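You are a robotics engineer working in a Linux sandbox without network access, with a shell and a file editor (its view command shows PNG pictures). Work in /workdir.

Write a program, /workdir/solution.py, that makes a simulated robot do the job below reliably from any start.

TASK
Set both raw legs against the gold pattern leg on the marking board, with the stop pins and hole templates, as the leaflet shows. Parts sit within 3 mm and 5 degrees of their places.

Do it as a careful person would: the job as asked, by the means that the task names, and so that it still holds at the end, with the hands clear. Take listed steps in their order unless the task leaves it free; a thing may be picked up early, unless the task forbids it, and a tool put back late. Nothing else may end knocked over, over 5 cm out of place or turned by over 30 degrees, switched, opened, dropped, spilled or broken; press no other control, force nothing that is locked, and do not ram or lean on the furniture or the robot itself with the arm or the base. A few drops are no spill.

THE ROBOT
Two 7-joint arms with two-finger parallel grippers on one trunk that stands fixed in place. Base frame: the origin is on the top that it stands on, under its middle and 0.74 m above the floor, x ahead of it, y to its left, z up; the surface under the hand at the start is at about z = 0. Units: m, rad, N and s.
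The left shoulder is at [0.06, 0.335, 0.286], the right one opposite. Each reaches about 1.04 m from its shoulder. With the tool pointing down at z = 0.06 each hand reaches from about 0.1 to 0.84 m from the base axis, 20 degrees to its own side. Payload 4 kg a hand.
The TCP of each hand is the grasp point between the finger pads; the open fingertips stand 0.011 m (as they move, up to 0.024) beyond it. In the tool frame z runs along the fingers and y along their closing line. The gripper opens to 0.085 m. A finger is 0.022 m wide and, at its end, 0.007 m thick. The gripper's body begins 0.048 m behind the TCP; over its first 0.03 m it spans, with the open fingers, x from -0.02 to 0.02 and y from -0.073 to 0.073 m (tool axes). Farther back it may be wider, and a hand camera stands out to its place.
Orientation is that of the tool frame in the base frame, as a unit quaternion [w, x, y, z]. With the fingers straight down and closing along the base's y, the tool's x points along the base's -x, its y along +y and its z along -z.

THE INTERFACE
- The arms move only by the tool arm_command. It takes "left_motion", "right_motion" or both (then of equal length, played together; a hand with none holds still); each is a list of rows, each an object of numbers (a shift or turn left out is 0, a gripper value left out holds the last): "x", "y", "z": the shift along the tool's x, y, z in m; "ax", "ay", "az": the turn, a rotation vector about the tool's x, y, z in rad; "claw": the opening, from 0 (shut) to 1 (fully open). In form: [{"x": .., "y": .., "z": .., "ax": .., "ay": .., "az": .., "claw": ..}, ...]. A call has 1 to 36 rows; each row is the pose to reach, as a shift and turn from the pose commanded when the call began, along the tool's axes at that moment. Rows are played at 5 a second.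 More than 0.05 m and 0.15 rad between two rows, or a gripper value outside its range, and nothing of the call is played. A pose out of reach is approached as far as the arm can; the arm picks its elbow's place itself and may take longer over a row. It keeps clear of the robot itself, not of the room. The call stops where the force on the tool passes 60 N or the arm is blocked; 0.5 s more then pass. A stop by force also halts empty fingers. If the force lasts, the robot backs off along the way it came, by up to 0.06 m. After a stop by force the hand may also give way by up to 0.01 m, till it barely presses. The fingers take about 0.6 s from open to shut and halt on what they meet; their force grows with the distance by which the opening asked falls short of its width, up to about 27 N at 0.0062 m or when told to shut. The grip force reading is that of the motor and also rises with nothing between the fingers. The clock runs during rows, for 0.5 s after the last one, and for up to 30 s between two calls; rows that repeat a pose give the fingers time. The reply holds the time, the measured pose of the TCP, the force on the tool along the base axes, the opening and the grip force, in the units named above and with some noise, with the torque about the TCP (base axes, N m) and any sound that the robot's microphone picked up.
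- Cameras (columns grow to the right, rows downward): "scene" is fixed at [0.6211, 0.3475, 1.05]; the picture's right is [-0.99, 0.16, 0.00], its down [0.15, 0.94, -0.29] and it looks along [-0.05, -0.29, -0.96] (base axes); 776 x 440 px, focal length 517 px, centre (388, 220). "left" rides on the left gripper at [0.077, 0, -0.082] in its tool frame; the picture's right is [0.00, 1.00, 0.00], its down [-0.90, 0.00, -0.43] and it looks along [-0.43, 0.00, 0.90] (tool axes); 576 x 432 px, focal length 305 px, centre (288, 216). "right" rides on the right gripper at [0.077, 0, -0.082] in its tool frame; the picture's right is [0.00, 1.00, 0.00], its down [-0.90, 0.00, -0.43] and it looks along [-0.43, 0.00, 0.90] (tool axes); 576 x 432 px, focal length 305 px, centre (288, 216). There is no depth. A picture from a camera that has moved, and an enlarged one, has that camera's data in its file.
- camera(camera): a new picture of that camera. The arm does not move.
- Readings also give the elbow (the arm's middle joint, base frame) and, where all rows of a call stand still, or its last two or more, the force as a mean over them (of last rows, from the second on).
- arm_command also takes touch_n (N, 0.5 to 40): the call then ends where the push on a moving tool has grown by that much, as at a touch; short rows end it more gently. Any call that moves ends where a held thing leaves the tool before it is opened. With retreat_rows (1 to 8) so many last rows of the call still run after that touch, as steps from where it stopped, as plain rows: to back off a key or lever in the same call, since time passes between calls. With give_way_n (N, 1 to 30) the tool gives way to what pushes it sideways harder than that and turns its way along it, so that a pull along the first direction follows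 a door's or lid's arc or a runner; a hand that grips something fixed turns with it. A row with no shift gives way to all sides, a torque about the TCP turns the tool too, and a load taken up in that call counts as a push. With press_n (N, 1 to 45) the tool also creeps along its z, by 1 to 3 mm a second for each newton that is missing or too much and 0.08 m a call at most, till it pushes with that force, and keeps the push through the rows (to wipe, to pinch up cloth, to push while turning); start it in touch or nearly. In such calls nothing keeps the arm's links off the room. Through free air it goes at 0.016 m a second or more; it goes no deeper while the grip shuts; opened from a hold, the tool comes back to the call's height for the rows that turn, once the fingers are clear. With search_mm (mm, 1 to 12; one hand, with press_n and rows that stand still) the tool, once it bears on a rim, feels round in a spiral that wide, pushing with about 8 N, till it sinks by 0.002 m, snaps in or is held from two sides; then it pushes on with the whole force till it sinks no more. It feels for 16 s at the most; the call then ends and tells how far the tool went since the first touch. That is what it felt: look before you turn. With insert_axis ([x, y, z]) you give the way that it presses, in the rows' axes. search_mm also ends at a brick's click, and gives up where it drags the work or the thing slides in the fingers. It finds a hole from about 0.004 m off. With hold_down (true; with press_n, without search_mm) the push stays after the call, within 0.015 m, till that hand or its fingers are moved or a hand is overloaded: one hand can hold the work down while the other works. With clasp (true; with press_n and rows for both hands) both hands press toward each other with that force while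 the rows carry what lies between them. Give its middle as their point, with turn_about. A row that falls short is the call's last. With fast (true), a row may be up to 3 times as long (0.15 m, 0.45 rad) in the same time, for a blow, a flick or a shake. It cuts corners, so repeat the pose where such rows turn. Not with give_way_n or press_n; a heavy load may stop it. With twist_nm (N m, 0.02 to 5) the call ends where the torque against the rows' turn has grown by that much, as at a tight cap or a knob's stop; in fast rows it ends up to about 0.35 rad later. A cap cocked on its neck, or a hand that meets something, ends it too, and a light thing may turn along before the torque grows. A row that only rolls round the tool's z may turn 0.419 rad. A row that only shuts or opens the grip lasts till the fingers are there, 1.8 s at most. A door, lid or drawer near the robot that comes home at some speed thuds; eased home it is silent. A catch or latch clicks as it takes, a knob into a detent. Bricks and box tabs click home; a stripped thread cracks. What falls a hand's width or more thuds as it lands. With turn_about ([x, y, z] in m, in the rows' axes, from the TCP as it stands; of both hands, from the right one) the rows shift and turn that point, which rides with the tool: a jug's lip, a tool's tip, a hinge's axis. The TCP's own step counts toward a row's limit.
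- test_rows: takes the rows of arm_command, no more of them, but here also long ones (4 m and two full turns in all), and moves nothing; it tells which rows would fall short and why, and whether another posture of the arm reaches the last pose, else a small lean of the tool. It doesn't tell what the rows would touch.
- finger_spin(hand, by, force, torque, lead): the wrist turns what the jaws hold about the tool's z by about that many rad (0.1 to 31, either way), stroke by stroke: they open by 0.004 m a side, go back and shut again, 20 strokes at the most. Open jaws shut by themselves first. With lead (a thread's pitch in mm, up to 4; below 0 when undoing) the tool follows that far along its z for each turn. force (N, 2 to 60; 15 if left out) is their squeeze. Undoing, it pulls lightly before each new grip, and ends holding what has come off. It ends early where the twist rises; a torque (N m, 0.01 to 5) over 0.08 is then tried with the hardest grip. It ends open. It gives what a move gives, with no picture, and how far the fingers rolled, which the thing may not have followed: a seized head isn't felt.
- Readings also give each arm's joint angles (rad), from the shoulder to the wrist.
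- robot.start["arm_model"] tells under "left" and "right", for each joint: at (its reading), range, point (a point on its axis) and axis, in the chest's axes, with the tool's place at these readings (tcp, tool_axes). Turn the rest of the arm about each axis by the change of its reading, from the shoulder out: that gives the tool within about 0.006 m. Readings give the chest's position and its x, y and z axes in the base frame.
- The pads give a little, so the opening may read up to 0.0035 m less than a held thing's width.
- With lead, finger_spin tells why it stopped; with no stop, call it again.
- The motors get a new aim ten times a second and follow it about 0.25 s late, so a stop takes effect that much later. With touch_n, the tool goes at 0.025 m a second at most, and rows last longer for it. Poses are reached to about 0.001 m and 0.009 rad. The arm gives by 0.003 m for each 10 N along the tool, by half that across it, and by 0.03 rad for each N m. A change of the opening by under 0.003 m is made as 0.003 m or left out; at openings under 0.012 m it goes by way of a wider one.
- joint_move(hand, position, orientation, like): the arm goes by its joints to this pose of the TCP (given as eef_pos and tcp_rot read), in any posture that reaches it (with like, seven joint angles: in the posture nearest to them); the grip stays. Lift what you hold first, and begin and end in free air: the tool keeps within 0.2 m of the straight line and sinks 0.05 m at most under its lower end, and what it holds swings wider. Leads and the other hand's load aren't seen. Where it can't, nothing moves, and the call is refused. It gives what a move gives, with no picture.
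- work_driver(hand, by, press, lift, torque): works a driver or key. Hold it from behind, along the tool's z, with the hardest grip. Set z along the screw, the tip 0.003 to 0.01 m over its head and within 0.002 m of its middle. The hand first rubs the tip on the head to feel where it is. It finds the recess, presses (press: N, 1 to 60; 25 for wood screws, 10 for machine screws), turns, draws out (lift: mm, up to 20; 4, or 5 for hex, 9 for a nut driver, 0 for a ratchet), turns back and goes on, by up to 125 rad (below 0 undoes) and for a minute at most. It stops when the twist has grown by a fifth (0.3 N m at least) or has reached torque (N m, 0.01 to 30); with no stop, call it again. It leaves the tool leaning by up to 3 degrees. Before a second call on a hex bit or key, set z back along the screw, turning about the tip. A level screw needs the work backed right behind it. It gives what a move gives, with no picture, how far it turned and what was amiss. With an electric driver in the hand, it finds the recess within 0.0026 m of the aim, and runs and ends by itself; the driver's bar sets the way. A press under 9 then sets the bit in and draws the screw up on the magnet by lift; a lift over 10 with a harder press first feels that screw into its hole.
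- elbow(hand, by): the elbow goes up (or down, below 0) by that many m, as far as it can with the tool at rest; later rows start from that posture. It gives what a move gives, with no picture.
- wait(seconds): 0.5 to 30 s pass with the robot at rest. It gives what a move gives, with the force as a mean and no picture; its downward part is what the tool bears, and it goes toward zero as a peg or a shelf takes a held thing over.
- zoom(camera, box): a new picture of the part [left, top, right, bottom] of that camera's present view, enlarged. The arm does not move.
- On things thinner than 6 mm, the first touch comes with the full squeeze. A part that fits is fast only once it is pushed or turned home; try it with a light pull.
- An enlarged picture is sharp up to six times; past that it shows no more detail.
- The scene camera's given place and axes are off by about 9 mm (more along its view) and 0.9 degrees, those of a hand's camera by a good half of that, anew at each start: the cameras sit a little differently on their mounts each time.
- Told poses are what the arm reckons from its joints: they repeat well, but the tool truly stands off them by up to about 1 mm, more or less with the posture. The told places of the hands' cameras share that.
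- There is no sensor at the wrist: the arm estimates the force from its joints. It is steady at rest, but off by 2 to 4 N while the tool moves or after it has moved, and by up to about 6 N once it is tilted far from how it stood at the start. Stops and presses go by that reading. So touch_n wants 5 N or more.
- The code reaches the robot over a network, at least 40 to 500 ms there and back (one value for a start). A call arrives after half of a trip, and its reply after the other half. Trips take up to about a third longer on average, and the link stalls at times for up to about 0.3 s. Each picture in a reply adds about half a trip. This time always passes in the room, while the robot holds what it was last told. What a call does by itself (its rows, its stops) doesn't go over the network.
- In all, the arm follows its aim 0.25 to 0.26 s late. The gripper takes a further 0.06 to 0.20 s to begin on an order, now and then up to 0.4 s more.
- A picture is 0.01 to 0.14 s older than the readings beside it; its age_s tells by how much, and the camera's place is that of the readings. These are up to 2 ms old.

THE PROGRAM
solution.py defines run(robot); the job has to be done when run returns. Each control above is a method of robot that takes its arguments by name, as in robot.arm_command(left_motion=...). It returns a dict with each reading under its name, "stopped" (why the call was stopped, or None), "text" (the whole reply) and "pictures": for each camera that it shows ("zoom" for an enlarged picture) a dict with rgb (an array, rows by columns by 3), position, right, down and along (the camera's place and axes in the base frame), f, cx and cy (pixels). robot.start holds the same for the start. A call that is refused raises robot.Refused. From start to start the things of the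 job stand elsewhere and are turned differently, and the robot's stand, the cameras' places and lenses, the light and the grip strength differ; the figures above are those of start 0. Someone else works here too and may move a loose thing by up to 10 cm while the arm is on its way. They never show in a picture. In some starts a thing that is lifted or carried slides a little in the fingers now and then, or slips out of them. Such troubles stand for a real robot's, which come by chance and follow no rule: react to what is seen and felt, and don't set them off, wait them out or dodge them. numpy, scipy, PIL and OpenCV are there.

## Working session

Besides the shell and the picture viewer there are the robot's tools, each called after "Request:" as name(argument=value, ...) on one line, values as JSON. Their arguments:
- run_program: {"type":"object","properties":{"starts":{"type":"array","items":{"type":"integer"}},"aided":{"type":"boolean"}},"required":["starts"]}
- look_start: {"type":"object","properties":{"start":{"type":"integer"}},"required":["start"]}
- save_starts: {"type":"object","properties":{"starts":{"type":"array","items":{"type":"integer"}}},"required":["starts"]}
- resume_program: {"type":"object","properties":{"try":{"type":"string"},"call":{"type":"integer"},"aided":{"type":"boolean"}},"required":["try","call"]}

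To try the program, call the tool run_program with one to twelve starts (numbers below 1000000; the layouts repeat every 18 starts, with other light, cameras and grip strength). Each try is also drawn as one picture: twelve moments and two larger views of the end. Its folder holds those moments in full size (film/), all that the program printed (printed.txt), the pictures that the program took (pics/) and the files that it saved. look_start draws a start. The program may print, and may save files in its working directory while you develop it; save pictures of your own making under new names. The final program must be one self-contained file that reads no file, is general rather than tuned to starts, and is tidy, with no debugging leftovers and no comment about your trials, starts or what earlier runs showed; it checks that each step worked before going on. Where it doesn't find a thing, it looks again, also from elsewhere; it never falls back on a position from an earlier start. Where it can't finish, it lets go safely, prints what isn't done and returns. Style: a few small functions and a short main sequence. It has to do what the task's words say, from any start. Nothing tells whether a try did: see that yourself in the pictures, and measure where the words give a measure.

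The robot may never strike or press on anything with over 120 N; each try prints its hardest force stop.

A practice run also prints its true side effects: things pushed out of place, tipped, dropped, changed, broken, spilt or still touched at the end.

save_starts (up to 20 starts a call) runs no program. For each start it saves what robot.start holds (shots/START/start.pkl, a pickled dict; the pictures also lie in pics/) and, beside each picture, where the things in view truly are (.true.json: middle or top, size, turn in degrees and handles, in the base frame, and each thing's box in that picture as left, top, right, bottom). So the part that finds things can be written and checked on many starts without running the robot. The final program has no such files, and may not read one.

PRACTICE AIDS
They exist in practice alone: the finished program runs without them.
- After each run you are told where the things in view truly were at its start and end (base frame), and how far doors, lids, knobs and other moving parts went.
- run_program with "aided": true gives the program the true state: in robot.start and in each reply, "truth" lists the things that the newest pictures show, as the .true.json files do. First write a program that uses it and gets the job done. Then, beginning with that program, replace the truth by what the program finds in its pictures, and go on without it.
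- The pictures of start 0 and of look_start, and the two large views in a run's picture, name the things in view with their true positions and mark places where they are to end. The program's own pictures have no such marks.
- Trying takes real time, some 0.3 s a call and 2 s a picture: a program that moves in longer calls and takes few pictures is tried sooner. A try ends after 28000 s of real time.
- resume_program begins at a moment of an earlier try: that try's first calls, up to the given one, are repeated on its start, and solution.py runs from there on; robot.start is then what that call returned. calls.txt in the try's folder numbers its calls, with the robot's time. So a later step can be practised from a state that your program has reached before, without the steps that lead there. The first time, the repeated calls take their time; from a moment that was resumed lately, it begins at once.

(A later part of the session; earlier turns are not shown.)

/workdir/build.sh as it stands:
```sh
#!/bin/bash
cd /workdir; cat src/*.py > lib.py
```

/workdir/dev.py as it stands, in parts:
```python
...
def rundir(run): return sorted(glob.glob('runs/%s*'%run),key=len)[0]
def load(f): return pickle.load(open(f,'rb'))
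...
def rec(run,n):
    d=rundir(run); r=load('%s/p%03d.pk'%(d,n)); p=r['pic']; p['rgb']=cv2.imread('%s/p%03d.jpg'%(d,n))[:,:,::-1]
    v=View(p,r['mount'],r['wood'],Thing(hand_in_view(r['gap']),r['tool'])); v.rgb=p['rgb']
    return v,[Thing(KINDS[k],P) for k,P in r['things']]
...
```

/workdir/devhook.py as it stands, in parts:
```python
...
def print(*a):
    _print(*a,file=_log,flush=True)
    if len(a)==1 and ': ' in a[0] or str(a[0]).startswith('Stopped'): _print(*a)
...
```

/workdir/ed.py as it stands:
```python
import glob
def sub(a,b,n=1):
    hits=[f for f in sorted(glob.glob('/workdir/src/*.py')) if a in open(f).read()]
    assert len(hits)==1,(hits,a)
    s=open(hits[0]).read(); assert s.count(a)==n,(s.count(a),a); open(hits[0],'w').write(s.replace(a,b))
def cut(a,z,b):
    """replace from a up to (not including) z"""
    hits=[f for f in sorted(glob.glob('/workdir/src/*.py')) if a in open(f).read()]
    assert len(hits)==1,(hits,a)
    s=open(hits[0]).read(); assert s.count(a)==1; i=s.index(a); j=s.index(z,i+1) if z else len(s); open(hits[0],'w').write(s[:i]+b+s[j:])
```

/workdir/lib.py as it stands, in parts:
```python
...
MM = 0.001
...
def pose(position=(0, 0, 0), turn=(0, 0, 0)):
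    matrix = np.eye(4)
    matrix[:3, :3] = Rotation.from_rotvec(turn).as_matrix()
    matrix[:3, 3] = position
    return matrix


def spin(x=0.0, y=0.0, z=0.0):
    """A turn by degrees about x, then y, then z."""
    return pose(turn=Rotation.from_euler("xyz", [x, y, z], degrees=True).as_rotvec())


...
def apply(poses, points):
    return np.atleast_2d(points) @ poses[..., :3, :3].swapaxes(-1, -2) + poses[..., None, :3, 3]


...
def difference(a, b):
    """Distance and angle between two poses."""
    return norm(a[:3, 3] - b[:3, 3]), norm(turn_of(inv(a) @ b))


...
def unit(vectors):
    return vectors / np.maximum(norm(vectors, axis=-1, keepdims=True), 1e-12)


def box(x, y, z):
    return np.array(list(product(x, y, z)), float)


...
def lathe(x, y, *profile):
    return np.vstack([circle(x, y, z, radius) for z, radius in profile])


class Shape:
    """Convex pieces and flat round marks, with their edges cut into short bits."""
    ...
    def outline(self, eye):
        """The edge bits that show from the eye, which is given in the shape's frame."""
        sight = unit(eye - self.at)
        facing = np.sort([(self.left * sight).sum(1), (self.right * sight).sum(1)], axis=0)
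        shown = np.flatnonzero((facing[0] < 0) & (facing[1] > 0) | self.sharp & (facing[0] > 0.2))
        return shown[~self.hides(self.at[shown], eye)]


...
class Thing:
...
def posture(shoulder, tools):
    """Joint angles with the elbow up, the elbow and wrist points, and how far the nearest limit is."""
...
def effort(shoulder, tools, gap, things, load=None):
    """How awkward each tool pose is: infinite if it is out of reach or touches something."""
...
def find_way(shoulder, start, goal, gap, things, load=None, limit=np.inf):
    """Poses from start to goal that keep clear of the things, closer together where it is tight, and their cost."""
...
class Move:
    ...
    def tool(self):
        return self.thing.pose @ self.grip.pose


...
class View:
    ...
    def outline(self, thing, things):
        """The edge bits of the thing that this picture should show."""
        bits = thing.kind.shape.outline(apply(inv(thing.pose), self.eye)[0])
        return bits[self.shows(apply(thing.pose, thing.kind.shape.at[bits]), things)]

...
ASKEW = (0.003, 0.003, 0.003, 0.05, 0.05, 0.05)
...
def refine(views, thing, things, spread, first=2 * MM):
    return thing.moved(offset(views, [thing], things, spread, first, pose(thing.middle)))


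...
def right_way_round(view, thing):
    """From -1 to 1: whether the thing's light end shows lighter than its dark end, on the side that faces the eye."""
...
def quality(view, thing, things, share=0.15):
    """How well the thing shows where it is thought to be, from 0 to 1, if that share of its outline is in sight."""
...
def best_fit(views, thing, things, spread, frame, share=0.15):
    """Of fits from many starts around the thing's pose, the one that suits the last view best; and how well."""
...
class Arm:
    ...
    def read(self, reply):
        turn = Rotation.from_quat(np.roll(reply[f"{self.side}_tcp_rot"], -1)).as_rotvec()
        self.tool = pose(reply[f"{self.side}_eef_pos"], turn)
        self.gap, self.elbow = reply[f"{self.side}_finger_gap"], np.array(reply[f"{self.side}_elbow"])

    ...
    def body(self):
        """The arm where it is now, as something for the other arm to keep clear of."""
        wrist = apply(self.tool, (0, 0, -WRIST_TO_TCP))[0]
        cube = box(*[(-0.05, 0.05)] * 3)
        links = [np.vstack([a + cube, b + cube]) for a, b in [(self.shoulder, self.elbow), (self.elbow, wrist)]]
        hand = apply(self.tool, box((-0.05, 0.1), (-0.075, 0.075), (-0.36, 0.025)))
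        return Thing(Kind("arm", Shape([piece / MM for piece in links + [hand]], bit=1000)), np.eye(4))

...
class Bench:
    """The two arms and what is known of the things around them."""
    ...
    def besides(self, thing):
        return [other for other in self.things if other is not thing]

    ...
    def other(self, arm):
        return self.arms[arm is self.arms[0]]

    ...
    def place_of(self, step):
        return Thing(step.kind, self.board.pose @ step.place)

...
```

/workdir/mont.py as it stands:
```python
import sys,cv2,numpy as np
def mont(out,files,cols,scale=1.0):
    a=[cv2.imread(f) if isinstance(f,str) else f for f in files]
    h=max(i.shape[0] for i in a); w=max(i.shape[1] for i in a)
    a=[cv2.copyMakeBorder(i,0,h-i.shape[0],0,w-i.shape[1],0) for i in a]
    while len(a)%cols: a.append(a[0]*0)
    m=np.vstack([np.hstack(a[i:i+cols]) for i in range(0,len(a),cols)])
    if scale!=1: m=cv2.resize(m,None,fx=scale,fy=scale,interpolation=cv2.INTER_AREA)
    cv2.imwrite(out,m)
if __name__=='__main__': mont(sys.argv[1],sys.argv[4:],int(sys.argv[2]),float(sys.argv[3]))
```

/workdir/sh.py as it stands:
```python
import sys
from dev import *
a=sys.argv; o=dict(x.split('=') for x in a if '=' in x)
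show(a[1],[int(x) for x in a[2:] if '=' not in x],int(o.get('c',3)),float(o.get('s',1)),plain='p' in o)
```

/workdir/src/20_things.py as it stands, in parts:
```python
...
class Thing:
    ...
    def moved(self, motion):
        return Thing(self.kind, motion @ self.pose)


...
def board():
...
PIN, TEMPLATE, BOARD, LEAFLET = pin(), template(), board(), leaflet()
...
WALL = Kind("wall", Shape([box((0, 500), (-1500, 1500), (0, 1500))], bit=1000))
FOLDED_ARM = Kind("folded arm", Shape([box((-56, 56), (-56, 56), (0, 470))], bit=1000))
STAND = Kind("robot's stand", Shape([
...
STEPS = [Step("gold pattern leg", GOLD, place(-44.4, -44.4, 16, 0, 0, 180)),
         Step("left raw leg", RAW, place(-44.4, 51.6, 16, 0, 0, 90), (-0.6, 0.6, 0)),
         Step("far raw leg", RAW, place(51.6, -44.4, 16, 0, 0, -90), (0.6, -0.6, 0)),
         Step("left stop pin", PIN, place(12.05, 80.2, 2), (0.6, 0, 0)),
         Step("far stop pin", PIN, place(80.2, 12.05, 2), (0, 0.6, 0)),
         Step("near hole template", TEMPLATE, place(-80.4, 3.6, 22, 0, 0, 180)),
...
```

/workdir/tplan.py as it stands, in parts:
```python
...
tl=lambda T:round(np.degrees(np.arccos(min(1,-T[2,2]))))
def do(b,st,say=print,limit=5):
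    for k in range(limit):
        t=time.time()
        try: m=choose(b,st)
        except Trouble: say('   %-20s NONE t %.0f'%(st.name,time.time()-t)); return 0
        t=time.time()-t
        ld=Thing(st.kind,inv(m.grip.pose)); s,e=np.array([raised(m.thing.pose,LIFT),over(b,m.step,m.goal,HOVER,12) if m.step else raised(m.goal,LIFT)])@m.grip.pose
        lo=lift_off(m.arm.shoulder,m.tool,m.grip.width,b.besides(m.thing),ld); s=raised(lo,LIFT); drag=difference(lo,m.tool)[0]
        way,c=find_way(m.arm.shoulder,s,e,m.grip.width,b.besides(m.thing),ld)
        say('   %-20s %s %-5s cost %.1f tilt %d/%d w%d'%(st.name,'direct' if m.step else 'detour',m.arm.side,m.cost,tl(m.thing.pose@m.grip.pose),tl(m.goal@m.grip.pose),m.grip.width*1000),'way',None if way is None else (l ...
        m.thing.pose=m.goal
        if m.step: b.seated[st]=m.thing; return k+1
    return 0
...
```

```bash
cd /workdir && export OMP_NUM_THREADS=1 && python3 - <<'E'
from ed import *
sub('''Shape([box((-56, 56), (-56, 56), (0, 470))], bit=1000))''','''Shape([lathe(0, 0, (0, 56), (470, 56))], bit=1000))''')
sub('''        cube = box(*[(-0.05, 0.05)] * 3)
        links = [np.vstack([a + cube, b + cube]) for''','''        ball = 0.053 * unit(box(*[(-1, 0, 1)] * 3))
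        links = [np.vstack([a + ball, b + ball]) for''')
E
./build.sh; python3 - <<'E'
import re
s=open('tplan.py').read()
s=s.replace("way,c=find_way(m.arm.shoulder,s,e,m.grip.width,b.besides(m.thing),ld)","way,c=find_way(m.arm.shoulder,s,e,m.grip.width,b.besides(m.thing)+[parked(b,b.other(m.arm))],ld)")
s=s.replace("def do(b,st","""def parked(b,a):
    G=np.array([pose(a.shoulder)@spin(z=h)@pose((0.32,0,0.15))@spin(x=180) for h in np.sign(a.shoulder[1])*np.arange(90,-31,-15)])
    a.tool=G[np.isfinite(effort(a.shoulder,G,0.085,b.things))][0]; a.elbow=posture(a.shoulder,a.tool[None])[1][0]
    return Arm.body(a)
def do(b,st""")
open('tplan.py','w').write(s)
E
(python3 tplan.py 0 2 6 11 13 > /tmp/tp_a.txt 2>&1 &  python3 tplan.py 5 15 17 > /tmp/tp_b.txt 2>&1; wait); cat /tmp/tp_a.txt /tmp/tp_b.txt
```

```text
== layout 0 [0.556 0.005]
   gold pattern leg     direct left  cost 3.7 tilt 0/0 w16 way (12, 47, 19) t 0.1 
   left raw leg         detour left  cost 29.9 tilt 45/45 w16 way (17, 32, 15) t 1.8 DRAG 59
   left raw leg         direct left  cost 5.7 tilt 0/0 w16 way (21, 47, 27) t 0.2 
   far raw leg          detour left  cost 38.5 tilt 60/60 w16 way (18, 32, 17) t 1.0 DRAG 200
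   far raw leg          direct left  cost 6.2 tilt 0/0 w16 way (22, 72, 46) t 0.7 
   left stop pin        direct left  cost 3.5 tilt 0/0 w16 way (18, 63, 32) t 0.6 
   far stop pin         direct right cost 3.8 tilt 0/0 w16 way (22, 63, 45) t 0.7 
   near hole template   direct right cost 4.0 tilt 0/0 w42 way (14, 53, 17) t 0.1 
   right hole template  direct right cost 4.6 tilt 15/15 w42 way (21, 53, 34) t 0.3 
== layout 2 [ 0.313 -0.171]
   gold pattern leg     direct right cost 4.1 tilt 15/15 w16 way (16, 47, 30) t 0.1 
   left raw leg         direct left  cost 5.5 tilt 15/15 w16 way (25, 47, 30) t 0.3 
   far raw leg          direct right cost 6.8 tilt 15/15 w16 way (30, 47, 40) t 0.2 
   left stop pin        direct left  cost 4.7 tilt 15/15 w16 way (27, 37, 42) t 0.8 
   far stop pin         direct right cost 4.0 tilt 15/15 w16 way (27, 37, 46) t 0.3 
   near hole template   detour right cost 20.3 tilt 0/0 w42 way (35, 32, 53) t 0.9 
   near hole template   direct left  cost 4.4 tilt 0/0 w42 way (36, 53, 44) t 0.4 
== layout 6 [ 0.292 -0.148]
   gold pattern leg     direct right cost 4.7 tilt 0/0 w16 way (32, 47, 45) t 0.2 
   left raw leg         direct left  cost 5.3 tilt 15/15 w16 way (15, 47, 23) t 0.3 
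   far raw leg          direct right cost 6.1 tilt 15/15 w16 way (22, 47, 32) t 0.2 
   left stop pin        direct left  cost 4.9 tilt 30/30 w16 way (27, 40, 40) t 0.7 
   far stop pin         direct left  cost 4.6 tilt 30/30 w16 way (27, 56, 35) t 0.4 
   near hole template   detour left  cost 20.9 tilt 15/15 w18 way (30, 32, 35) t 1.6 
   near hole template   direct left  cost 3.7 tilt 0/0 w42 way (34, 53, 32) t 0.2 
   right hole template  direct right cost 5.2 tilt 0/0 w42 way (33, 53, 61) t 0.6 
== layout 11 [ 0.283 -0.24 ]
   gold pattern leg     direct right cost 4.3 tilt 15/15 w16 way (17, 46, 34) t 0.1 
   left raw leg         direct left  cost 6.3 tilt 0/0 w16 way (33, 47, 35) t 0.7 
   far raw leg          direct right cost 7.2 tilt 15/15 w16 way (35, 47, 48) t 0.3 
   left stop pin        direct left  cost 4.5 tilt 30/30 w16 way (19, 37, 35) t 0.5 
   far stop pin         direct left  cost 5.1 tilt 30/30 w16 way (32, 62, 45) t 0.2 
   near hole template   detour right cost 20.6 tilt 15/15 w42 way (40, 56, 62) t 2.3 
   near hole template   direct left  cost 3.9 tilt 0/0 w42 way (19, 54, 30) t 0.2 
   right hole template  direct right cost 6.2 tilt 30/30 w42 way (41, 54, 71) t 0.7 
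== layout 13 [ 0.339 -0.198]
   gold pattern leg     direct right cost 4.4 tilt 0/0 w16 way (28, 47, 41) t 0.1 
   left raw leg         direct right cost 5.4 tilt 15/15 w16 way (18, 47, 29) t 0.2 
   far raw leg          direct right cost 5.6 tilt 15/15 w16 way (14, 47, 30) t 0.1 
   left stop pin        direct left  cost 3.8 tilt 15/15 w16 way (24, 37, 38) t 0.4 
   far stop pin         direct left  cost 4.2 tilt 30/30 w16 way (16, 37, 25) t 0.3 
   near hole template   detour right cost 20.2 tilt 0/0 w42 way (27, 32, 34) t 1.8 
   near hole template   direct left  cost 4.3 tilt 0/0 w42 way (38, 53, 43) t 0.5 
   right hole template  detour right cost 22.1 tilt 15/15 w42 way (20, 32, 20) t 1.0 
   right hole template  direct right cost 5.9 tilt 0/0 w42 way (43, 53, 74) t 1.3 
== layout 5 [ 0.508 -0.043]
   gold pattern leg     direct left  cost 4.0 tilt 0/0 w16 way (24, 47, 27) t 0.2 
   left raw leg         direct left  cost 9.3 tilt 15/15 w16 way (17, 46, 23) t 0.2 
   far raw leg          detour right cost 33.3 tilt 45/45 w16 way (46, 56, 64) t 1.2 DRAG 59
   far raw leg          direct left  cost 6.6 tilt 15/15 w16 way (30, 47, 38) t 0.4 
   left stop pin        direct right cost 3.3 tilt 0/0 w16 way (13, 63, 25) t 0.4 
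   far stop pin         direct right cost 3.8 tilt 0/0 w16 way (29, 38, 41) t 0.5 
   near hole template   direct right cost 4.6 tilt 0/0 w42 way (22, 53, 28) t 0.2 
   right hole template  direct right cost 10.4 tilt 0/0 w42 way (28, 53, 56) t 0.5 
== layout 15 [ 0.344 -0.243]
   gold pattern leg     direct right cost 4.0 tilt 15/15 w16 way (20, 47, 32) t 0.1 
   left raw leg         direct left  cost 5.2 tilt 15/15 w16 way (11, 47, 20) t 0.1 
   far raw leg          direct right cost 6.8 tilt 15/15 w16 way (32, 47, 44) t 0.4 
   left stop pin        direct left  cost 4.5 tilt 30/30 w16 way (24, 59, 39) t 0.4 
   far stop pin         detour left  cost 31.1 tilt 0/0 w16 way (26, 32, 36) t 3.2 
   far stop pin         direct left  cost 7.7 tilt 45/45 w16 way (25, 40, 33) t 0.3 
   near hole template   detour right cost 20.2 tilt 0/0 w42 way (40, 56, 63) t 1.8 
   near hole template   direct left  cost 4.0 tilt 0/0 w42 way (20, 53, 29) t 0.2 
   right hole template  direct right cost 5.2 tilt 0/0 w42 way (31, 53, 52) t 0.5 
== layout 17 [ 0.362 -0.195]
   gold pattern leg     direct right cost 4.2 tilt 0/0 w16 way (22, 47, 36) t 0.2 
   left raw leg         direct right cost 5.3 tilt 15/15 w16 way (23, 47, 30) t 0.2 
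   far raw leg          direct left  cost 6.9 tilt 0/0 w16 way (22, 46, 34) t 0.1 
   left stop pin        direct right cost 3.7 tilt 15/15 w16 way (23, 37, 41) t 0.4 
   far stop pin         direct right cost 8.6 tilt 45/45 w16 way (35, 38, 55) t 0.5 
   near hole template   detour right cost 20.1 tilt 0/0 w42 way (20, 32, 15) t 5.4 
   near hole template   direct left  cost 5.1 tilt 30/30 w42 way (21, 54, 36) t 0.2 
   right hole template  direct right cost 5.7 tilt 15/15 w42 way (34, 53, 55) t 0.3 
```

```bash
cd /workdir && ls runs | tail -40 | tr '\n' ' '; grep -c SEAT runs/02[5-7]*/log.txt; grep SEAT runs/027_start34/log.txt | head -40; python3 - <<'E'
import pickle
r=pickle.load(open('/workdir/runs/027_start34/p100.pk','rb')); print(r['truth'])
E
```

```text
012_start16 012_start5 012_start6 012_start9 013_start7 014_start9 015_start7 016_start7 017_start7 018_start1 018_start12 018_start7 018_start8 019_start0 019_start12 019_start6 019_start9 020_start9 021_start0 021_start12 021_start15 021_start5 022_start12 023_start5 024_start5 025_start12 026_start18 026_start2 026_start23 026_start3 027_start19 027_start22 027_start25 027_start26 027_start28 027_start29 027_start31 027_start32 027_start34 027_start35 runs/026_start18/log.txt:24
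runs/026_start2/log.txt:27
runs/026_start23/log.txt:26
runs/026_start3/log.txt:20
runs/027_start19/log.txt:15
runs/027_start22/log.txt:77
runs/027_start25/log.txt:32
runs/027_start26/log.txt:14
runs/027_start28/log.txt:15
runs/027_start29/log.txt:11
runs/027_start31/log.txt:21
runs/027_start32/log.txt:106
runs/027_start34/log.txt:43
runs/027_start35/log.txt:19
SEAT gold pattern leg YES [ 0.5 -0.1 -0.1] mm [-0.2  0.3 -0. ] deg p54:0.90 p55:0.93
SEAT left raw leg YES [-1.   0.2 -1.8] mm [-0.3  0.2  0.2] deg p65:0.78 p66:0.80
SEAT far raw leg YES [-0.5 -0.7 -2.2] mm [-0.1 -0.2 -0.2] deg p76:0.88 p77:0.91
SEAT left stop pin YES [-0.1 -0.5 -1.2] mm [ 0.2  0.  -0. ] deg p87:0.61 p88:0.64
SEAT gold pattern leg YES [ 0.4 -0.3 -0.5] mm [-0.1  0.2  0.1] deg p94:0.69 p95:0.78
SEAT left raw leg YES [-1.   0.2 -2.9] mm [-0.1  0.3  0.4] deg p94:0.74 p96:0.77
SEAT far raw leg YES [ 0.3 -0.5 -1. ] mm [-0.1 -0.4 -0.3] deg p94:0.81 p97:0.71
SEAT left stop pin YES [0.2 0.4 0.5] mm [0.4 0.3 0. ] deg p94:0.64 p98:0.65
SEAT gold pattern leg YES [ 0.2 -0.3 -0.8] mm [-0.2  0.2  0.2] deg p111:0.74 p112:0.83
SEAT left raw leg YES [-0.8  0.3  0. ] mm [0.  0.1 0.1] deg p111:0.79 p113:0.80
SEAT far raw leg YES [ 1.3 -0.5 -3.3] mm [-0.5 -0.2  0.5] deg p111:0.76 p114:0.55
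SEAT left stop pin YES [-0.3  0.3  0. ] mm [0.7 0.4 0. ] deg p111:0.61 p115:0.69
SEAT gold pattern leg YES [-0.1 -0.6  2.3] mm [ 0.2 -0.3  0. ] deg p126:0.84 p127:0.83
SEAT left raw leg YES [-0.8  0.4 -1.3] mm [0.4 0.1 0.8] deg p126:0.84 p128:0.71
SEAT far raw leg YES [ 0.7 -0.4  0.2] mm [-0.2  0.1 -0. ] deg p126:0.87 p129:0.89
SEAT left stop pin YES [ 0.1  0.1 -0.1] mm [0.  0.2 0. ] deg p126:0.72 p130:0.66
SEAT far stop pin YES [0.1 0.6 0.1] mm [-0.3  0.1 -0. ] deg p131:0.00 p132:0.85
SEAT near hole template YES [ 0.1 -0.3 -1.5] mm [0.4 0.  0.2] deg p142:0.92 p143:0.92
SEAT gold pattern leg YES [1.  0.4 4.5] mm [ 0.   0.3 -0.1] deg p147:0.79 p148:0.82
SEAT left raw leg YES [-0.3 -0.3 -2. ] mm [0.1 0.3 0. ] deg p147:0.85 p149:0.86
SEAT far raw leg YES [ 0.3 -0.2  1.2] mm [-0.  -0.1 -0.7] deg p147:0.76 p150:0.72
SEAT left stop pin YES [ 0.1  0.1 -0.1] mm [ 0.   0.1 -0. ] deg p147:0.80 p151:0.63
SEAT far stop pin NO [ 1.5 -1.2  0.3] mm [ 0.1 -1.1  0. ] deg p147:0.04 p152:0.06
SEAT near hole template YES [-0.8 -0.5 -1.4] mm [ 0.1 -0.1  0. ] deg p147:0.86 p153:0.92
SEAT far stop pin YES [-0.1 -0.1 -0.1] mm [-0.  -0.1  0. ] deg p154:0.56 p155:0.48
SEAT gold pattern leg YES [1.1 0.3 4. ] mm [ 0.   0.3 -0.1] deg p163:0.80 p164:0.82
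SEAT left raw leg YES [ 0.   0.1 -2.3] mm [-0.1  0.5  0. ] deg p163:0.84 p165:0.88
SEAT far raw leg YES [ 0.6 -0.3  0.6] mm [-0.2  0.  -0.2] deg p163:0.77 p166:0.75
SEAT left stop pin YES [0.1 0.1 0. ] mm [0.1 0.1 0. ] deg p163:0.78 p167:0.64
SEAT far stop pin NO [ 0.9 -1.1  0.2] mm [0.2 0.  0. ] deg p163:0.04 p168:0.07
SEAT near hole template YES [-0.9 -0.5 -1.5] mm [ 0.1 -0.1  0. ] deg p163:0.87 p169:0.93
SEAT far stop pin YES [-0.6  0.9 -0.4] mm [-0.2  0.1 -0. ] deg p170:0.77 p171:0.69
SEAT right hole template YES [ 0.1  0.3 -1.5] mm [-0.6  0.1 -0.4] deg p183:0.92 p184:0.91
SEAT gold pattern leg YES [0.5 0.4 0.7] mm [-0.1 -0.2 -0.1] deg p185:0.75 p186:0.76
SEAT left raw leg YES [-0.3  0.1 -1.8] mm [-0.2  0.2  0.1] deg p185:0.88 p187:0.87
SEAT far raw leg YES [ 0.9 -0.2 -1.2] mm [-0.2  0.2 -0. ] deg p185:0.83 p188:0.83
SEAT left stop pin YES [0.4 0.5 0.1] mm [ 0.3 -0.2 -0.1] deg p185:0.76 p189:0.67
SEAT far stop pin NO [ 0.9 -0.4  0.2] mm [-1. -0.  0.] deg p185:0.05 p190:0.07
SEAT near hole template YES [-0.8 -0.4 -1.5] mm [ 0.6 -0.2  0.1] deg p185:0.85 p191:0.92
SEAT right hole template YES [ 0.5 -1.4 -2.4] mm [-0.1  0.  -0.8] deg p185:0.83 p192:0.93
[{'name': 'gold pattern leg', 'centre': [0.3, -0.14, 0.105], 'size': [0.096, 0.096, 0.178], 'yaw': -180.0, 'tilt': 0, 'foot_top_z': [0.016, 0.194]}, {'name': 'raw leg', 'centre': [0.299, -0.044, 0.105], 'size': [0.096, 0.096, 0.178], 'yaw': 90.0, 'tilt': 0, 'foot_top_z': [0.016, 0.194]}, {'name': 'stop pin', 'centre': [0.357, -0.015, 0.03], 'size': [0.016, 0.016, 0.056], 'yaw': -97.0, 'tilt': 0, 'foot_top_z': [0.002, 0.058]}, {'name': 'hole template', 'centre': [0.416, -0.493, 0.011], 'size': [0.018, 0.042, 0.022], 'yaw': 44.0, 'tilt': 0, 'foot_top_z': [0.0, 0.022]}, {'name': 'raw leg', 'centre': [0.397, -0.141, 0.105], 'size':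 [0.096, 0.096, 0.178], 'yaw': -90.0, 'tilt': 0, 'foot_top_z': [0.016, 0.194]}, {'name': 'stop pin', 'centre': [0.222, -0.233, 0.008], 'size': [0.016, 0.016, 0.056], 'yaw': -78.0, 'tilt': 90, 'foot_top_z': [-0.003, 0.019]}, {'name': 'hole template', 'centre': [0.315, -0.569, 0.011], 'size': [0.018, 0.042, 0.022], 'yaw': 153.0, 'tilt': 0, 'foot_top_z': [0.0, 0.022]}, {'name': 'pin block', 'centre': [0.161, -0.242, 0.011], 'size': [0.1, 0.044, 0.022], 'yaw': -79.0, 'tilt': 0, 'foot_top_z': [0.0, 0.022]}, {'name': 'leaflet', 'centre': [0.653, -0.087, 0.133], 'size': [0.42, 0.193, 0.265], 'yaw': -91.0, 'tilt': 0, 'foot_top_z': [0.0, 0.265]}]
```

```bash
cd /workdir && python3 sh.py 027_start34 131 132 154 155 170 171 c=3
```

```text
(no output)
```

View /workdir/v/a.png

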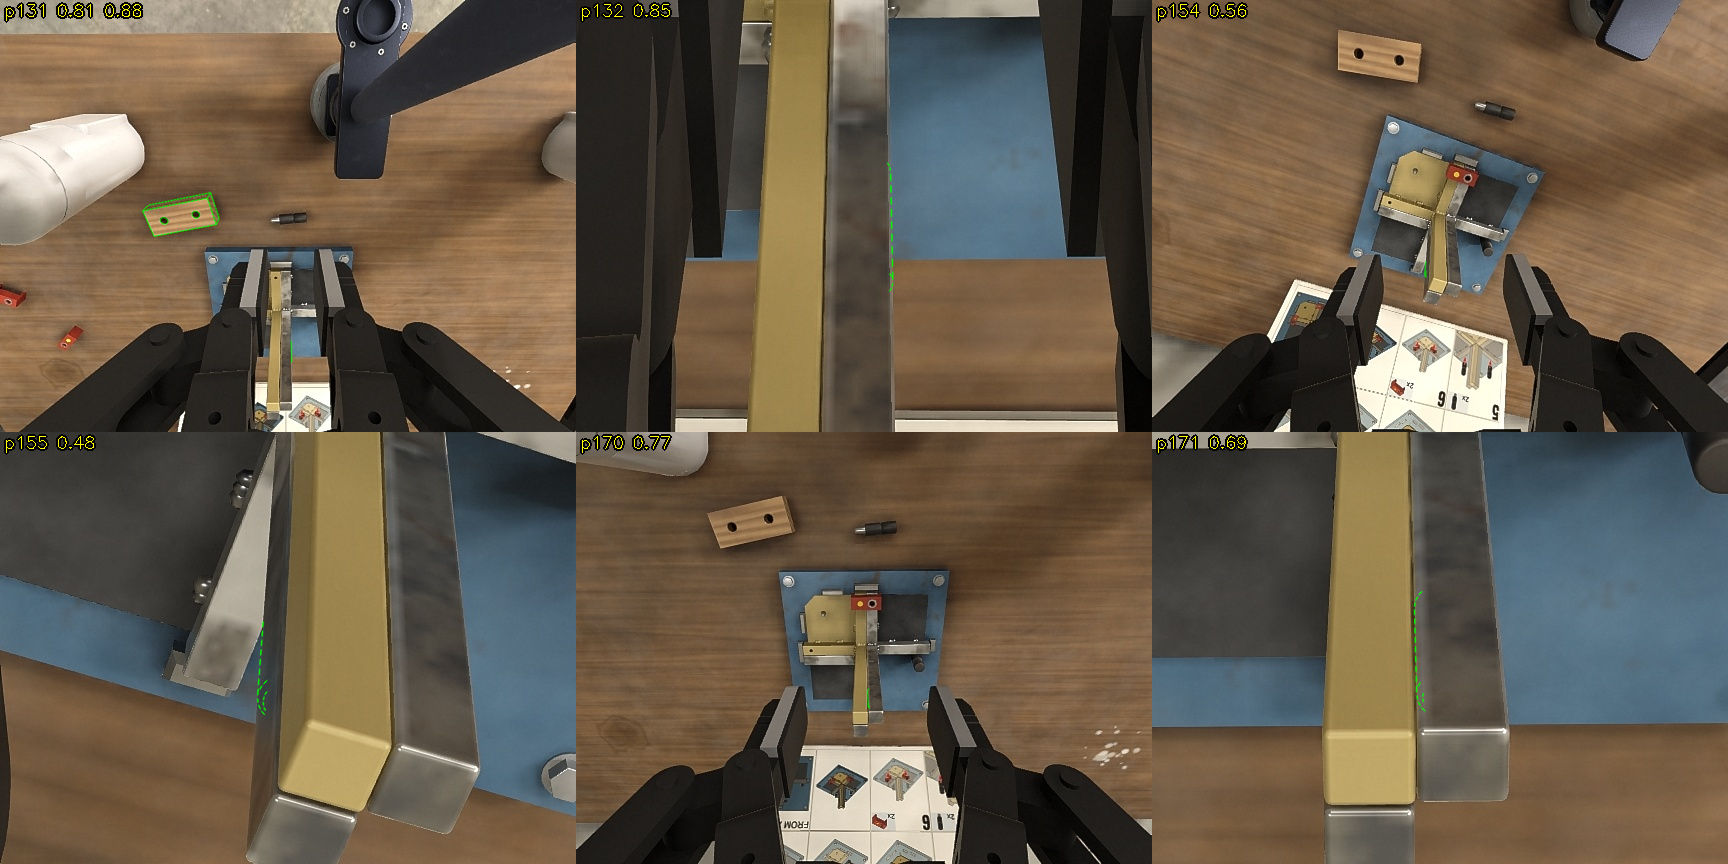

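```bash
cd /workdir && export OMP_NUM_THREADS=1 && cat > seats.py <<'E'
from dev import *
import re,os,sys
def events(runs):
    for d in runs:
        run=os.path.basename(d)
        for l in open(d+'/log.txt'):
            m=re.match(r'SEAT (.*) (YES|NO) .* p(\d+):[\d.]+ p(\d+):[\d.]+',l)
            if m: yield run,m[1],m[2]=='YES',int(m[3]),int(m[4])
def truth_of(run,n,part):
    T=load('%s/p%03d.pk'%(rundir(run),n))['truth'] or []
    c=[t for t in T if t['name']==part.kind.name and 'centre' in t]
    if not c: return None
    t=min(c,key=lambda t:norm(t['centre']-part.middle)); e=(np.array(t['centre'])-part.middle)*1000
    yaw=np.degrees(np.arctan2(part.pose[1,0],part.pose[0,0])); dy=(t['yaw']-yaw+180)%360-180 if part.kind is not PIN else 0
    return e,dy,t['tilt']
def bench_at(things):
    b=Bench.__new__(Bench); b.things=things; b.board=[t for t in things if t.kind is BOARD][0]; b.seated={}
    for st in STEPS:
        for t in things:
            if t.kind is st.kind and np.allclose(t.pose,b.board.pose@st.place,atol=1e-9): b.seated[st]=t
    return b
if __name__=='__main__':
    runs=sorted(glob.glob('runs/02[67]_*'))[int(sys.argv[1])::2]; out=[]
    for run,name,yes,n0,n1 in events(runs):
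        v0,th=rec(run,n0); v1,th=rec(run,n1); b=bench_at(th); st=[s for s in STEPS if s.name==name][0]
        part,known=b.place_of(st),b.seated.get(st); views=[v0,v1]; things=b.besides(known)
        tr=truth_of(run,n1,part)
        drift=b.drift(views,part,known); exp=part.moved(drift)
        share=len(v1.outline(exp,things))/len(st.kind.shape.outline(apply(inv(exp.pose),v1.eye)[0]))
        f1=refine(views,exp,things,ASKEW,3*MM); q1=quality(v1,f1,things,0)
        t=time.time(); f2,q2=best_fit(views,exp,things,ASKEW,pose(exp.middle),0); t=time.time()-t
        dev=lambda f:((f.moved(inv(drift)).middle-part.middle)*1000,np.degrees(difference(f.moved(inv(drift)).pose,part.pose)[1]))
        out.append(dict(run=run,name=name,yes=yes,n0=n0,n1=n1,tr=tr,share=share,q1=q1,q2=q2,d1=dev(f1),d2=dev(f2),rw=right_way_round(v1,f2),t=t,dist=norm(v1.eye-part.middle),qe=quality(v1,exp,things,0)))
    pickle.dump(out,open('seats%s.pk'%sys.argv[1],'wb'))
E
time (python3 seats.py 0 & python3 seats.py 1; wait)
```

```text
real	3m2.472s
user	4m59.867s
sys	0m0.399s
```

```bash
cd /workdir && cat > seats2.py <<'E'
import pickle,numpy as np
from numpy.linalg import norm
np.set_printoptions(precision=1,suppress=True,linewidth=200)
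E=pickle.load(open('seats0.pk','rb'))+pickle.load(open('seats1.pk','rb'))
def state(e):
    if e['tr'] is None: return 'absent'
    d,dy,t=e['tr']
    if norm(d[:2])<4.5 and abs(d[2])<2 and abs(dy)<4 and t<3: return 'true'
    return 'askew' if norm(d)<25 else 'absent'
if __name__=='__main__':
  print(len(E),'time',np.mean([e['t'] for e in E]))
  for k in ('gold','raw','pin','template'):
    T=[e for e in E if k in e['name'] and state(e)=='true']
    print('=====',k,len(T))
    for lo,hi in [(0,.3),(.3,.5),(.5,.7),(.7,1.1)]:
        S=[e for e in T if lo<=e['share']<hi]
        if S: print(' share',lo,hi,len(S),'q1',np.percentile([e['q1']*100 for e in S],[0,5,25,50]),'q2',np.percentile([e['q2']*100 for e in S],[0,5,25,50]),'xy',np.percentile([norm(e['d2'][0][:2]) for e in S],[50,95,100]),'z',np.percentile([abs(e['d2'][0][2]) for e in S],[50,95,100]),'deg',np.percentile([e['d2'][1] for e in S],[50,95,100]),'rw',np.percentile([e['rw']*100 for e in S],[0,5,50]))
    for e in E:
        if k in e['name'] and state(e)!='true' and max(e['q1'],e['q2'])>.3:
            print('  ',state(e),e['run'],e['name'],e['n1'],'YES' if e['yes'] else 'no','sh %.2f q1 %.2f q2 %.2f rw %.2f'%(e['share'],e['q1'],e['q2'],e['rw']),e['d1'][0],'%.1f'%e['d1'][1],e['d2'][0],'%.1f'%e['d2'][1],'| truth',e['tr'] and (e['tr'][0],round(e['tr'][1]),e['tr'][2]))
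E
python3 seats2.py | cut -c1-230
```

```text
450 time 0.5503046814600626
===== gold 81
 share 0.5 0.7 33 q1 [57.5 70.2 75.1 78.6] q2 [66.4 70.5 76.  78.6] xy [0.5 1.8 3.7] z [0.7 2.6 5.1] deg [0.3 1.3 2.5] rw [0. 0. 0.]
 share 0.7 1.1 48 q1 [58.1 62.5 75.3 81.6] q2 [69.2 72.3 80.1 82.8] xy [0.7 1.7 4.8] z [0.9 3.1 4.3] deg [0.3 1.8 3. ] rw [0. 0. 0.]
===== raw 141
 share 0 0.3 1 q1 [38.3 38.3 38.3 38.3] q2 [84. 84. 84. 84.] xy [3.3 3.3 3.3] z [2. 2. 2.] deg [3.1 3.1 3.1] rw [0. 0. 0.]
 share 0.3 0.5 11 q1 [72.9 73.9 77.4 78.1] q2 [72.9 73.6 77.  78.2] xy [0.5 1.6 1.6] z [0.8 1.7 1.9] deg [0.4 0.6 0.7] rw [0. 0. 0.]
 share 0.5 0.7 51 q1 [37.6 42.7 61.8 73.1] q2 [61.6 63.4 69.8 74.9] xy [0.8 2.1 3.4] z [0.8 2.9 3.5] deg [0.5 1.8 2.4] rw [0. 0. 0.]
 share 0.7 1.1 78 q1 [47.7 67.6 76.  79.7] q2 [60.6 71.5 77.2 80.1] xy [0.8 1.6 3.7] z [1.2 2.7 5.3] deg [0.4 1.1 2. ] rw [0. 0. 0.]
   askew 027_start22 left raw leg 68 no sh 0.40 q1 0.63 q2 0.73 rw 0.00 [ 0.  -3.9  2.6] 2.5 [0.9 4.8 3.5] 5.4 | truth (array([-1. ,  2.9,  4.1]), 2, 5)
   askew 027_start22 left raw leg 71 YES sh 0.87 q1 0.50 q2 0.78 rw 0.00 [-0.4 -0.3  0.4] 1.7 [-0.4  4.  -0.9] 6.3 | truth (array([-1. ,  2.9,  4.1]), 2, 5)
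   askew 027_start22 left raw leg 114 YES sh 1.00 q1 0.29 q2 0.86 rw 0.00 [ 0.1 -0.7 -0.1] 1.0 [0.  5.5 0.5] 6.6 | truth (array([-1. ,  2.9,  4.1]), 4, 5)
   askew 027_start22 left raw leg 132 YES sh 0.80 q1 0.29 q2 0.83 rw 0.00 [ 0.3 -0.7 -0.2] 0.3 [-0.4  5.5  0.5] 6.6 | truth (array([-1. ,  2.9,  4.1]), 4, 5)
   askew 027_start22 left raw leg 149 YES sh 0.68 q1 0.40 q2 0.63 rw 0.00 [ 0.3 -2.5  1. ] 2.5 [-0.1  5.1  3.6] 6.6 | truth (array([-1. ,  2.9,  4.1]), 4, 5)
   askew 027_start22 left raw leg 192 YES sh 0.90 q1 0.34 q2 0.84 rw 0.00 [ 0.4 -0.5  0.1] 1.1 [ 0.6  5.6 -0.2] 6.8 | truth (array([-1. ,  2.9,  4.1]), 4, 5)
   askew 027_start22 left raw leg 235 YES sh 0.99 q1 0.24 q2 0.84 rw 0.00 [ 0.3 -0.4  0.3] 1.0 [0.4 5.9 0.4] 6.6 | truth (array([-1. ,  2.9,  4.1]), 4, 5)
   askew 027_start22 left raw leg 278 YES sh 0.90 q1 0.34 q2 0.85 rw 0.00 [ 1.3 -0.5 -0.1] 0.7 [0.8 5.6 0.1] 6.8 | truth (array([-1. ,  2.9,  4.1]), 4, 5)
   askew 027_start22 left raw leg 291 no sh 0.69 q1 0.35 q2 0.67 rw 0.00 [ 0.9 -2.5 -0.4] 2.6 [0.3 5.6 3.3] 6.6 | truth (array([-1. ,  2.9,  4.1]), 4, 5)
   askew 027_start22 left raw leg 296 YES sh 0.81 q1 0.48 q2 0.78 rw 0.00 [ 0.4 -0.7  1.4] 0.2 [0.8 5.2 1.3] 6.5 | truth (array([-1. ,  2.9,  4.1]), 4, 5)
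   askew 027_start22 left raw leg 336 no sh 0.69 q1 0.33 q2 0.66 rw 0.00 [ 1.1 -2.6  0.7] 2.4 [0.5 5.8 2.6] 6.4 | truth (array([-1. ,  2.9,  4.1]), 4, 6)
   askew 027_start22 left raw leg 341 YES sh 0.85 q1 0.38 q2 0.76 rw 0.00 [ 0.4 -0.3  0.8] 0.6 [1.4 5.3 1.8] 6.7 | truth (array([-1. ,  2.9,  4.1]), 4, 6)
   askew 027_start22 left raw leg 351 YES sh 0.98 q1 0.28 q2 0.87 rw 0.00 [-0.3 -0.6  0.6] 0.7 [0.3 5.9 0.3] 6.6 | truth (array([-1. ,  2.9,  4.1]), 4, 6)
   askew 027_start22 left raw leg 396 YES sh 1.00 q1 0.28 q2 0.86 rw 0.00 [-0.2 -0.5  0.4] 0.7 [0.3 5.8 0.1] 6.7 | truth (array([-0. ,  2.9,  4.1]), 4, 6)
   askew 027_start22 left raw leg 411 no sh 0.98 q1 0.41 q2 0.74 rw 0.00 [-0.  -0.2  0.6] 4.2 [ 0.5  5.9 -0. ] 6.8 | truth (array([-0. ,  2.9,  4.1]), 4, 6)
   askew 027_start22 left raw leg 416 no sh 0.71 q1 0.28 q2 0.74 rw 0.00 [-0.3 -0.5  2.1] 4.4 [-1.   4.5  0.6] 6.9 | truth (array([-0. ,  2.9,  4.1]), 4, 6)
   askew 027_start22 left raw leg 418 YES sh 0.54 q1 0.40 q2 0.81 rw 0.00 [ 0.1 -0.7  0.1] 0.3 [1.3 6.7 0.4] 7.0 | truth (array([-0. ,  2.9,  4.1]), 4, 6)
   askew 027_start22 left raw leg 430 no sh 1.00 q1 0.27 q2 0.85 rw 0.00 [-0.7  0.  -0.2] 0.6 [0.7 5.4 0.9] 6.9 | truth (array([-0. ,  2.9,  4.1]), 4, 6)
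   askew 027_start22 left raw leg 435 YES sh 0.48 q1 0.35 q2 0.47 rw 0.00 [-0.  -0.4 -0.2] 0.8 [-0.5  3.6 -0.3] 4.7 | truth (array([-0. ,  2.9,  4.1]), 4, 6)
===== pin 129
 share 0.3 0.5 2 q1 [60.6 60.7 61.1 61.7] q2 [62.9 63.3 64.6 66.2] xy [1.2 1.8 1.8] z [1.5 2.8 2.9] deg [3.9 6.5 6.8] rw [-24.4 -23.1 -11.8]
 share 0.5 0.7 2 q1 [65.5 65.6 66.1 66.6] q2 [67.9 68.  68.1 68.3] xy [1.7 2.4 2.5] z [0.5 0.7 0.7] deg [3.6 5.1 5.3] rw [-100.   -94.9  -49.2]
 share 0.7 1.1 125 q1 [49.  53.6 57.7 60.6] q2 [52.6 54.4 58.8 62.3] xy [0.6 2.7 3.3] z [0.3 2.4 5.2] deg [1.1 7.2 8. ] rw [-100.  -100.   -32.2]
   absent 027_start28 far stop pin 85 no sh 0.45 q1 0.32 q2 0.43 rw -0.38 [ 2.1 -0.3  0.1] 1.1 [ 2.3 -1.2  4. ] 5.2 | truth (array([-193.7, -214.4,   -2. ]), 0, 0)
   absent 027_start34 far stop pin 132 YES sh 0.12 q1 0.74 q2 0.81 rw 0.08 [0.1 0.3 0.1] 1.2 [-0.7  0.5 -0.9] 3.2 | truth (array([-66.5,  67.7,   0. ]), 0, 0)
   absent 027_start34 far stop pin 155 YES sh 0.20 q1 0.47 q2 0.47 rw -0.04 [ 0.2 -0.   0.1] 0.1 [ 0.2 -0.   0.1] 0.1 | truth (array([-66.5,  67.7,   0. ]), 0, 0)
   absent 027_start34 far stop pin 171 YES sh 0.25 q1 0.70 q2 0.69 rw -0.18 [-0.3 -0.2 -0.2] 0.4 [-0.4  0.8 -0.3] 0.4 | truth (array([-66.5,  67.7,   0. ]), 0, 0)
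   absent 027_start34 far stop pin 198 YES sh 0.16 q1 0.48 q2 0.73 rw -0.22 [-0.5 -0.1 -0.3] 0.4 [4.  1.3 0.8] 7.1 | truth (array([-66.5,  67.7,   0. ]), 0, 0)
===== template 64
 share 0.5 0.7 1 q1 [89.8 89.8 89.8 89.8] q2 [91.4 91.4 91.4 91.4] xy [1.3 1.3 1.3] z [1.1 1.1 1.1] deg [0.6 0.6 0.6] rw [35.2 35.2 35.2]
 share 0.7 1.1 63 q1 [81.6 84.5 86.3 89.4] q2 [84.1 86.9 88.6 90.6] xy [1.1 1.9 2.5] z [1.5 2.9 3.3] deg [0.9 5.  6.1] rw [ 51.9  54.2 100. ]
   askew 027_start28 right hole template 201 YES sh 1.00 q1 0.94 q2 0.94 rw 1.00 [-0.2  0.2 -1.7] 0.4 [-0.3  0.1 -1.4] 0.8 | truth (array([ 0.7, -4.5,  0. ]), 0, 0)
   askew 027_start28 right hole template 209 YES sh 1.00 q1 0.91 q2 0.92 rw 1.00 [-0.3 -1.4 -2.1] 0.7 [-0.3 -1.4 -2.1] 0.7 | truth (array([ 0.7, -4.5,  0. ]), 0, 0)
   askew 027_start32 right hole template 464 YES sh 0.40 q1 0.47 q2 0.60 rw -0.38 [ 0.4 -1.  -0. ] 2.8 [ 0.6  1.4 -2.8] 3.1 | truth (array([-0.1,  1.6,  6. ]), -176, 40)
   askew 027_start32 right hole template 472 no sh 1.00 q1 0.38 q2 0.49 rw 0.52 [-0.1 -2.3  0.8] 1.0 [-1.3  6.  -0.1] 6.9 | truth (array([-0.1,  1.6,  6. ]), -176, 40)
   askew 027_start32 right hole template 474 YES sh 0.98 q1 0.32 q2 0.38 rw 0.23 [ 1.1 -0.3  0.7] 0.7 [ 1.3  4.5 -0.6] 5.0 | truth (array([-0.1,  1.6,  6. ]), -176, 40)
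```

```bash
cd /workdir && export OMP_NUM_THREADS=1 && sed -i "s/out.append(dict(run=run,/out.append(dict(P=part.pose,F=f2.moved(inv(drift)).pose,run=run,/" seats.py && (python3 seats.py 0 & python3 seats.py 1; wait) && cat > seats3.py <<'E'
from seats2 import *
from lib import *
for k in ('gold','raw','pin','template'):
    def dev(e):
        kind=[s for s in STEPS if s.name==e['name']][0].kind
        return 1000*norm((Thing(kind,e['F']).skin-Thing(kind,e['P']).skin)*(1,1,.35),axis=1).mean()
    T=[e for e in E if k in e['name'] and state(e)=='true']
    print(k,'dev',np.percentile([dev(e) for e in T],[50,75,90,95,100]),'share',np.percentile([e['share']*100 for e in T],[0,2,5,10,25]))
    print('    askew',np.sort([dev(e) for e in E if k in e['name'] and state(e)=='askew']))
E
python3 seats3.py
```

```text
gold dev [0.8 1.2 1.7 1.8 2.9] share [51.4 52.3 52.8 54.8 64.6]
    askew []
raw dev [1.  1.3 1.7 2.2 3.8] share [21.2 36.9 40.8 50.8 64.8]
    askew [ 7.7 10.  10.  11.  11.4 11.4 11.6 11.7 11.8 11.9 12.  12.1 12.1 12.1 12.1 12.2 12.2 12.3 13.4]
pin dev [0.7 1.  2.5 2.8 3.2] share [40.9 61.1 77.  81.5 86. ]
    askew []
template dev [1.3 1.7 2.  2.1 2.3] share [ 56.7  86.9  91.2  98.5 100. ]
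    askew [0.6 1.7 1.9 4.5 5.9]
```

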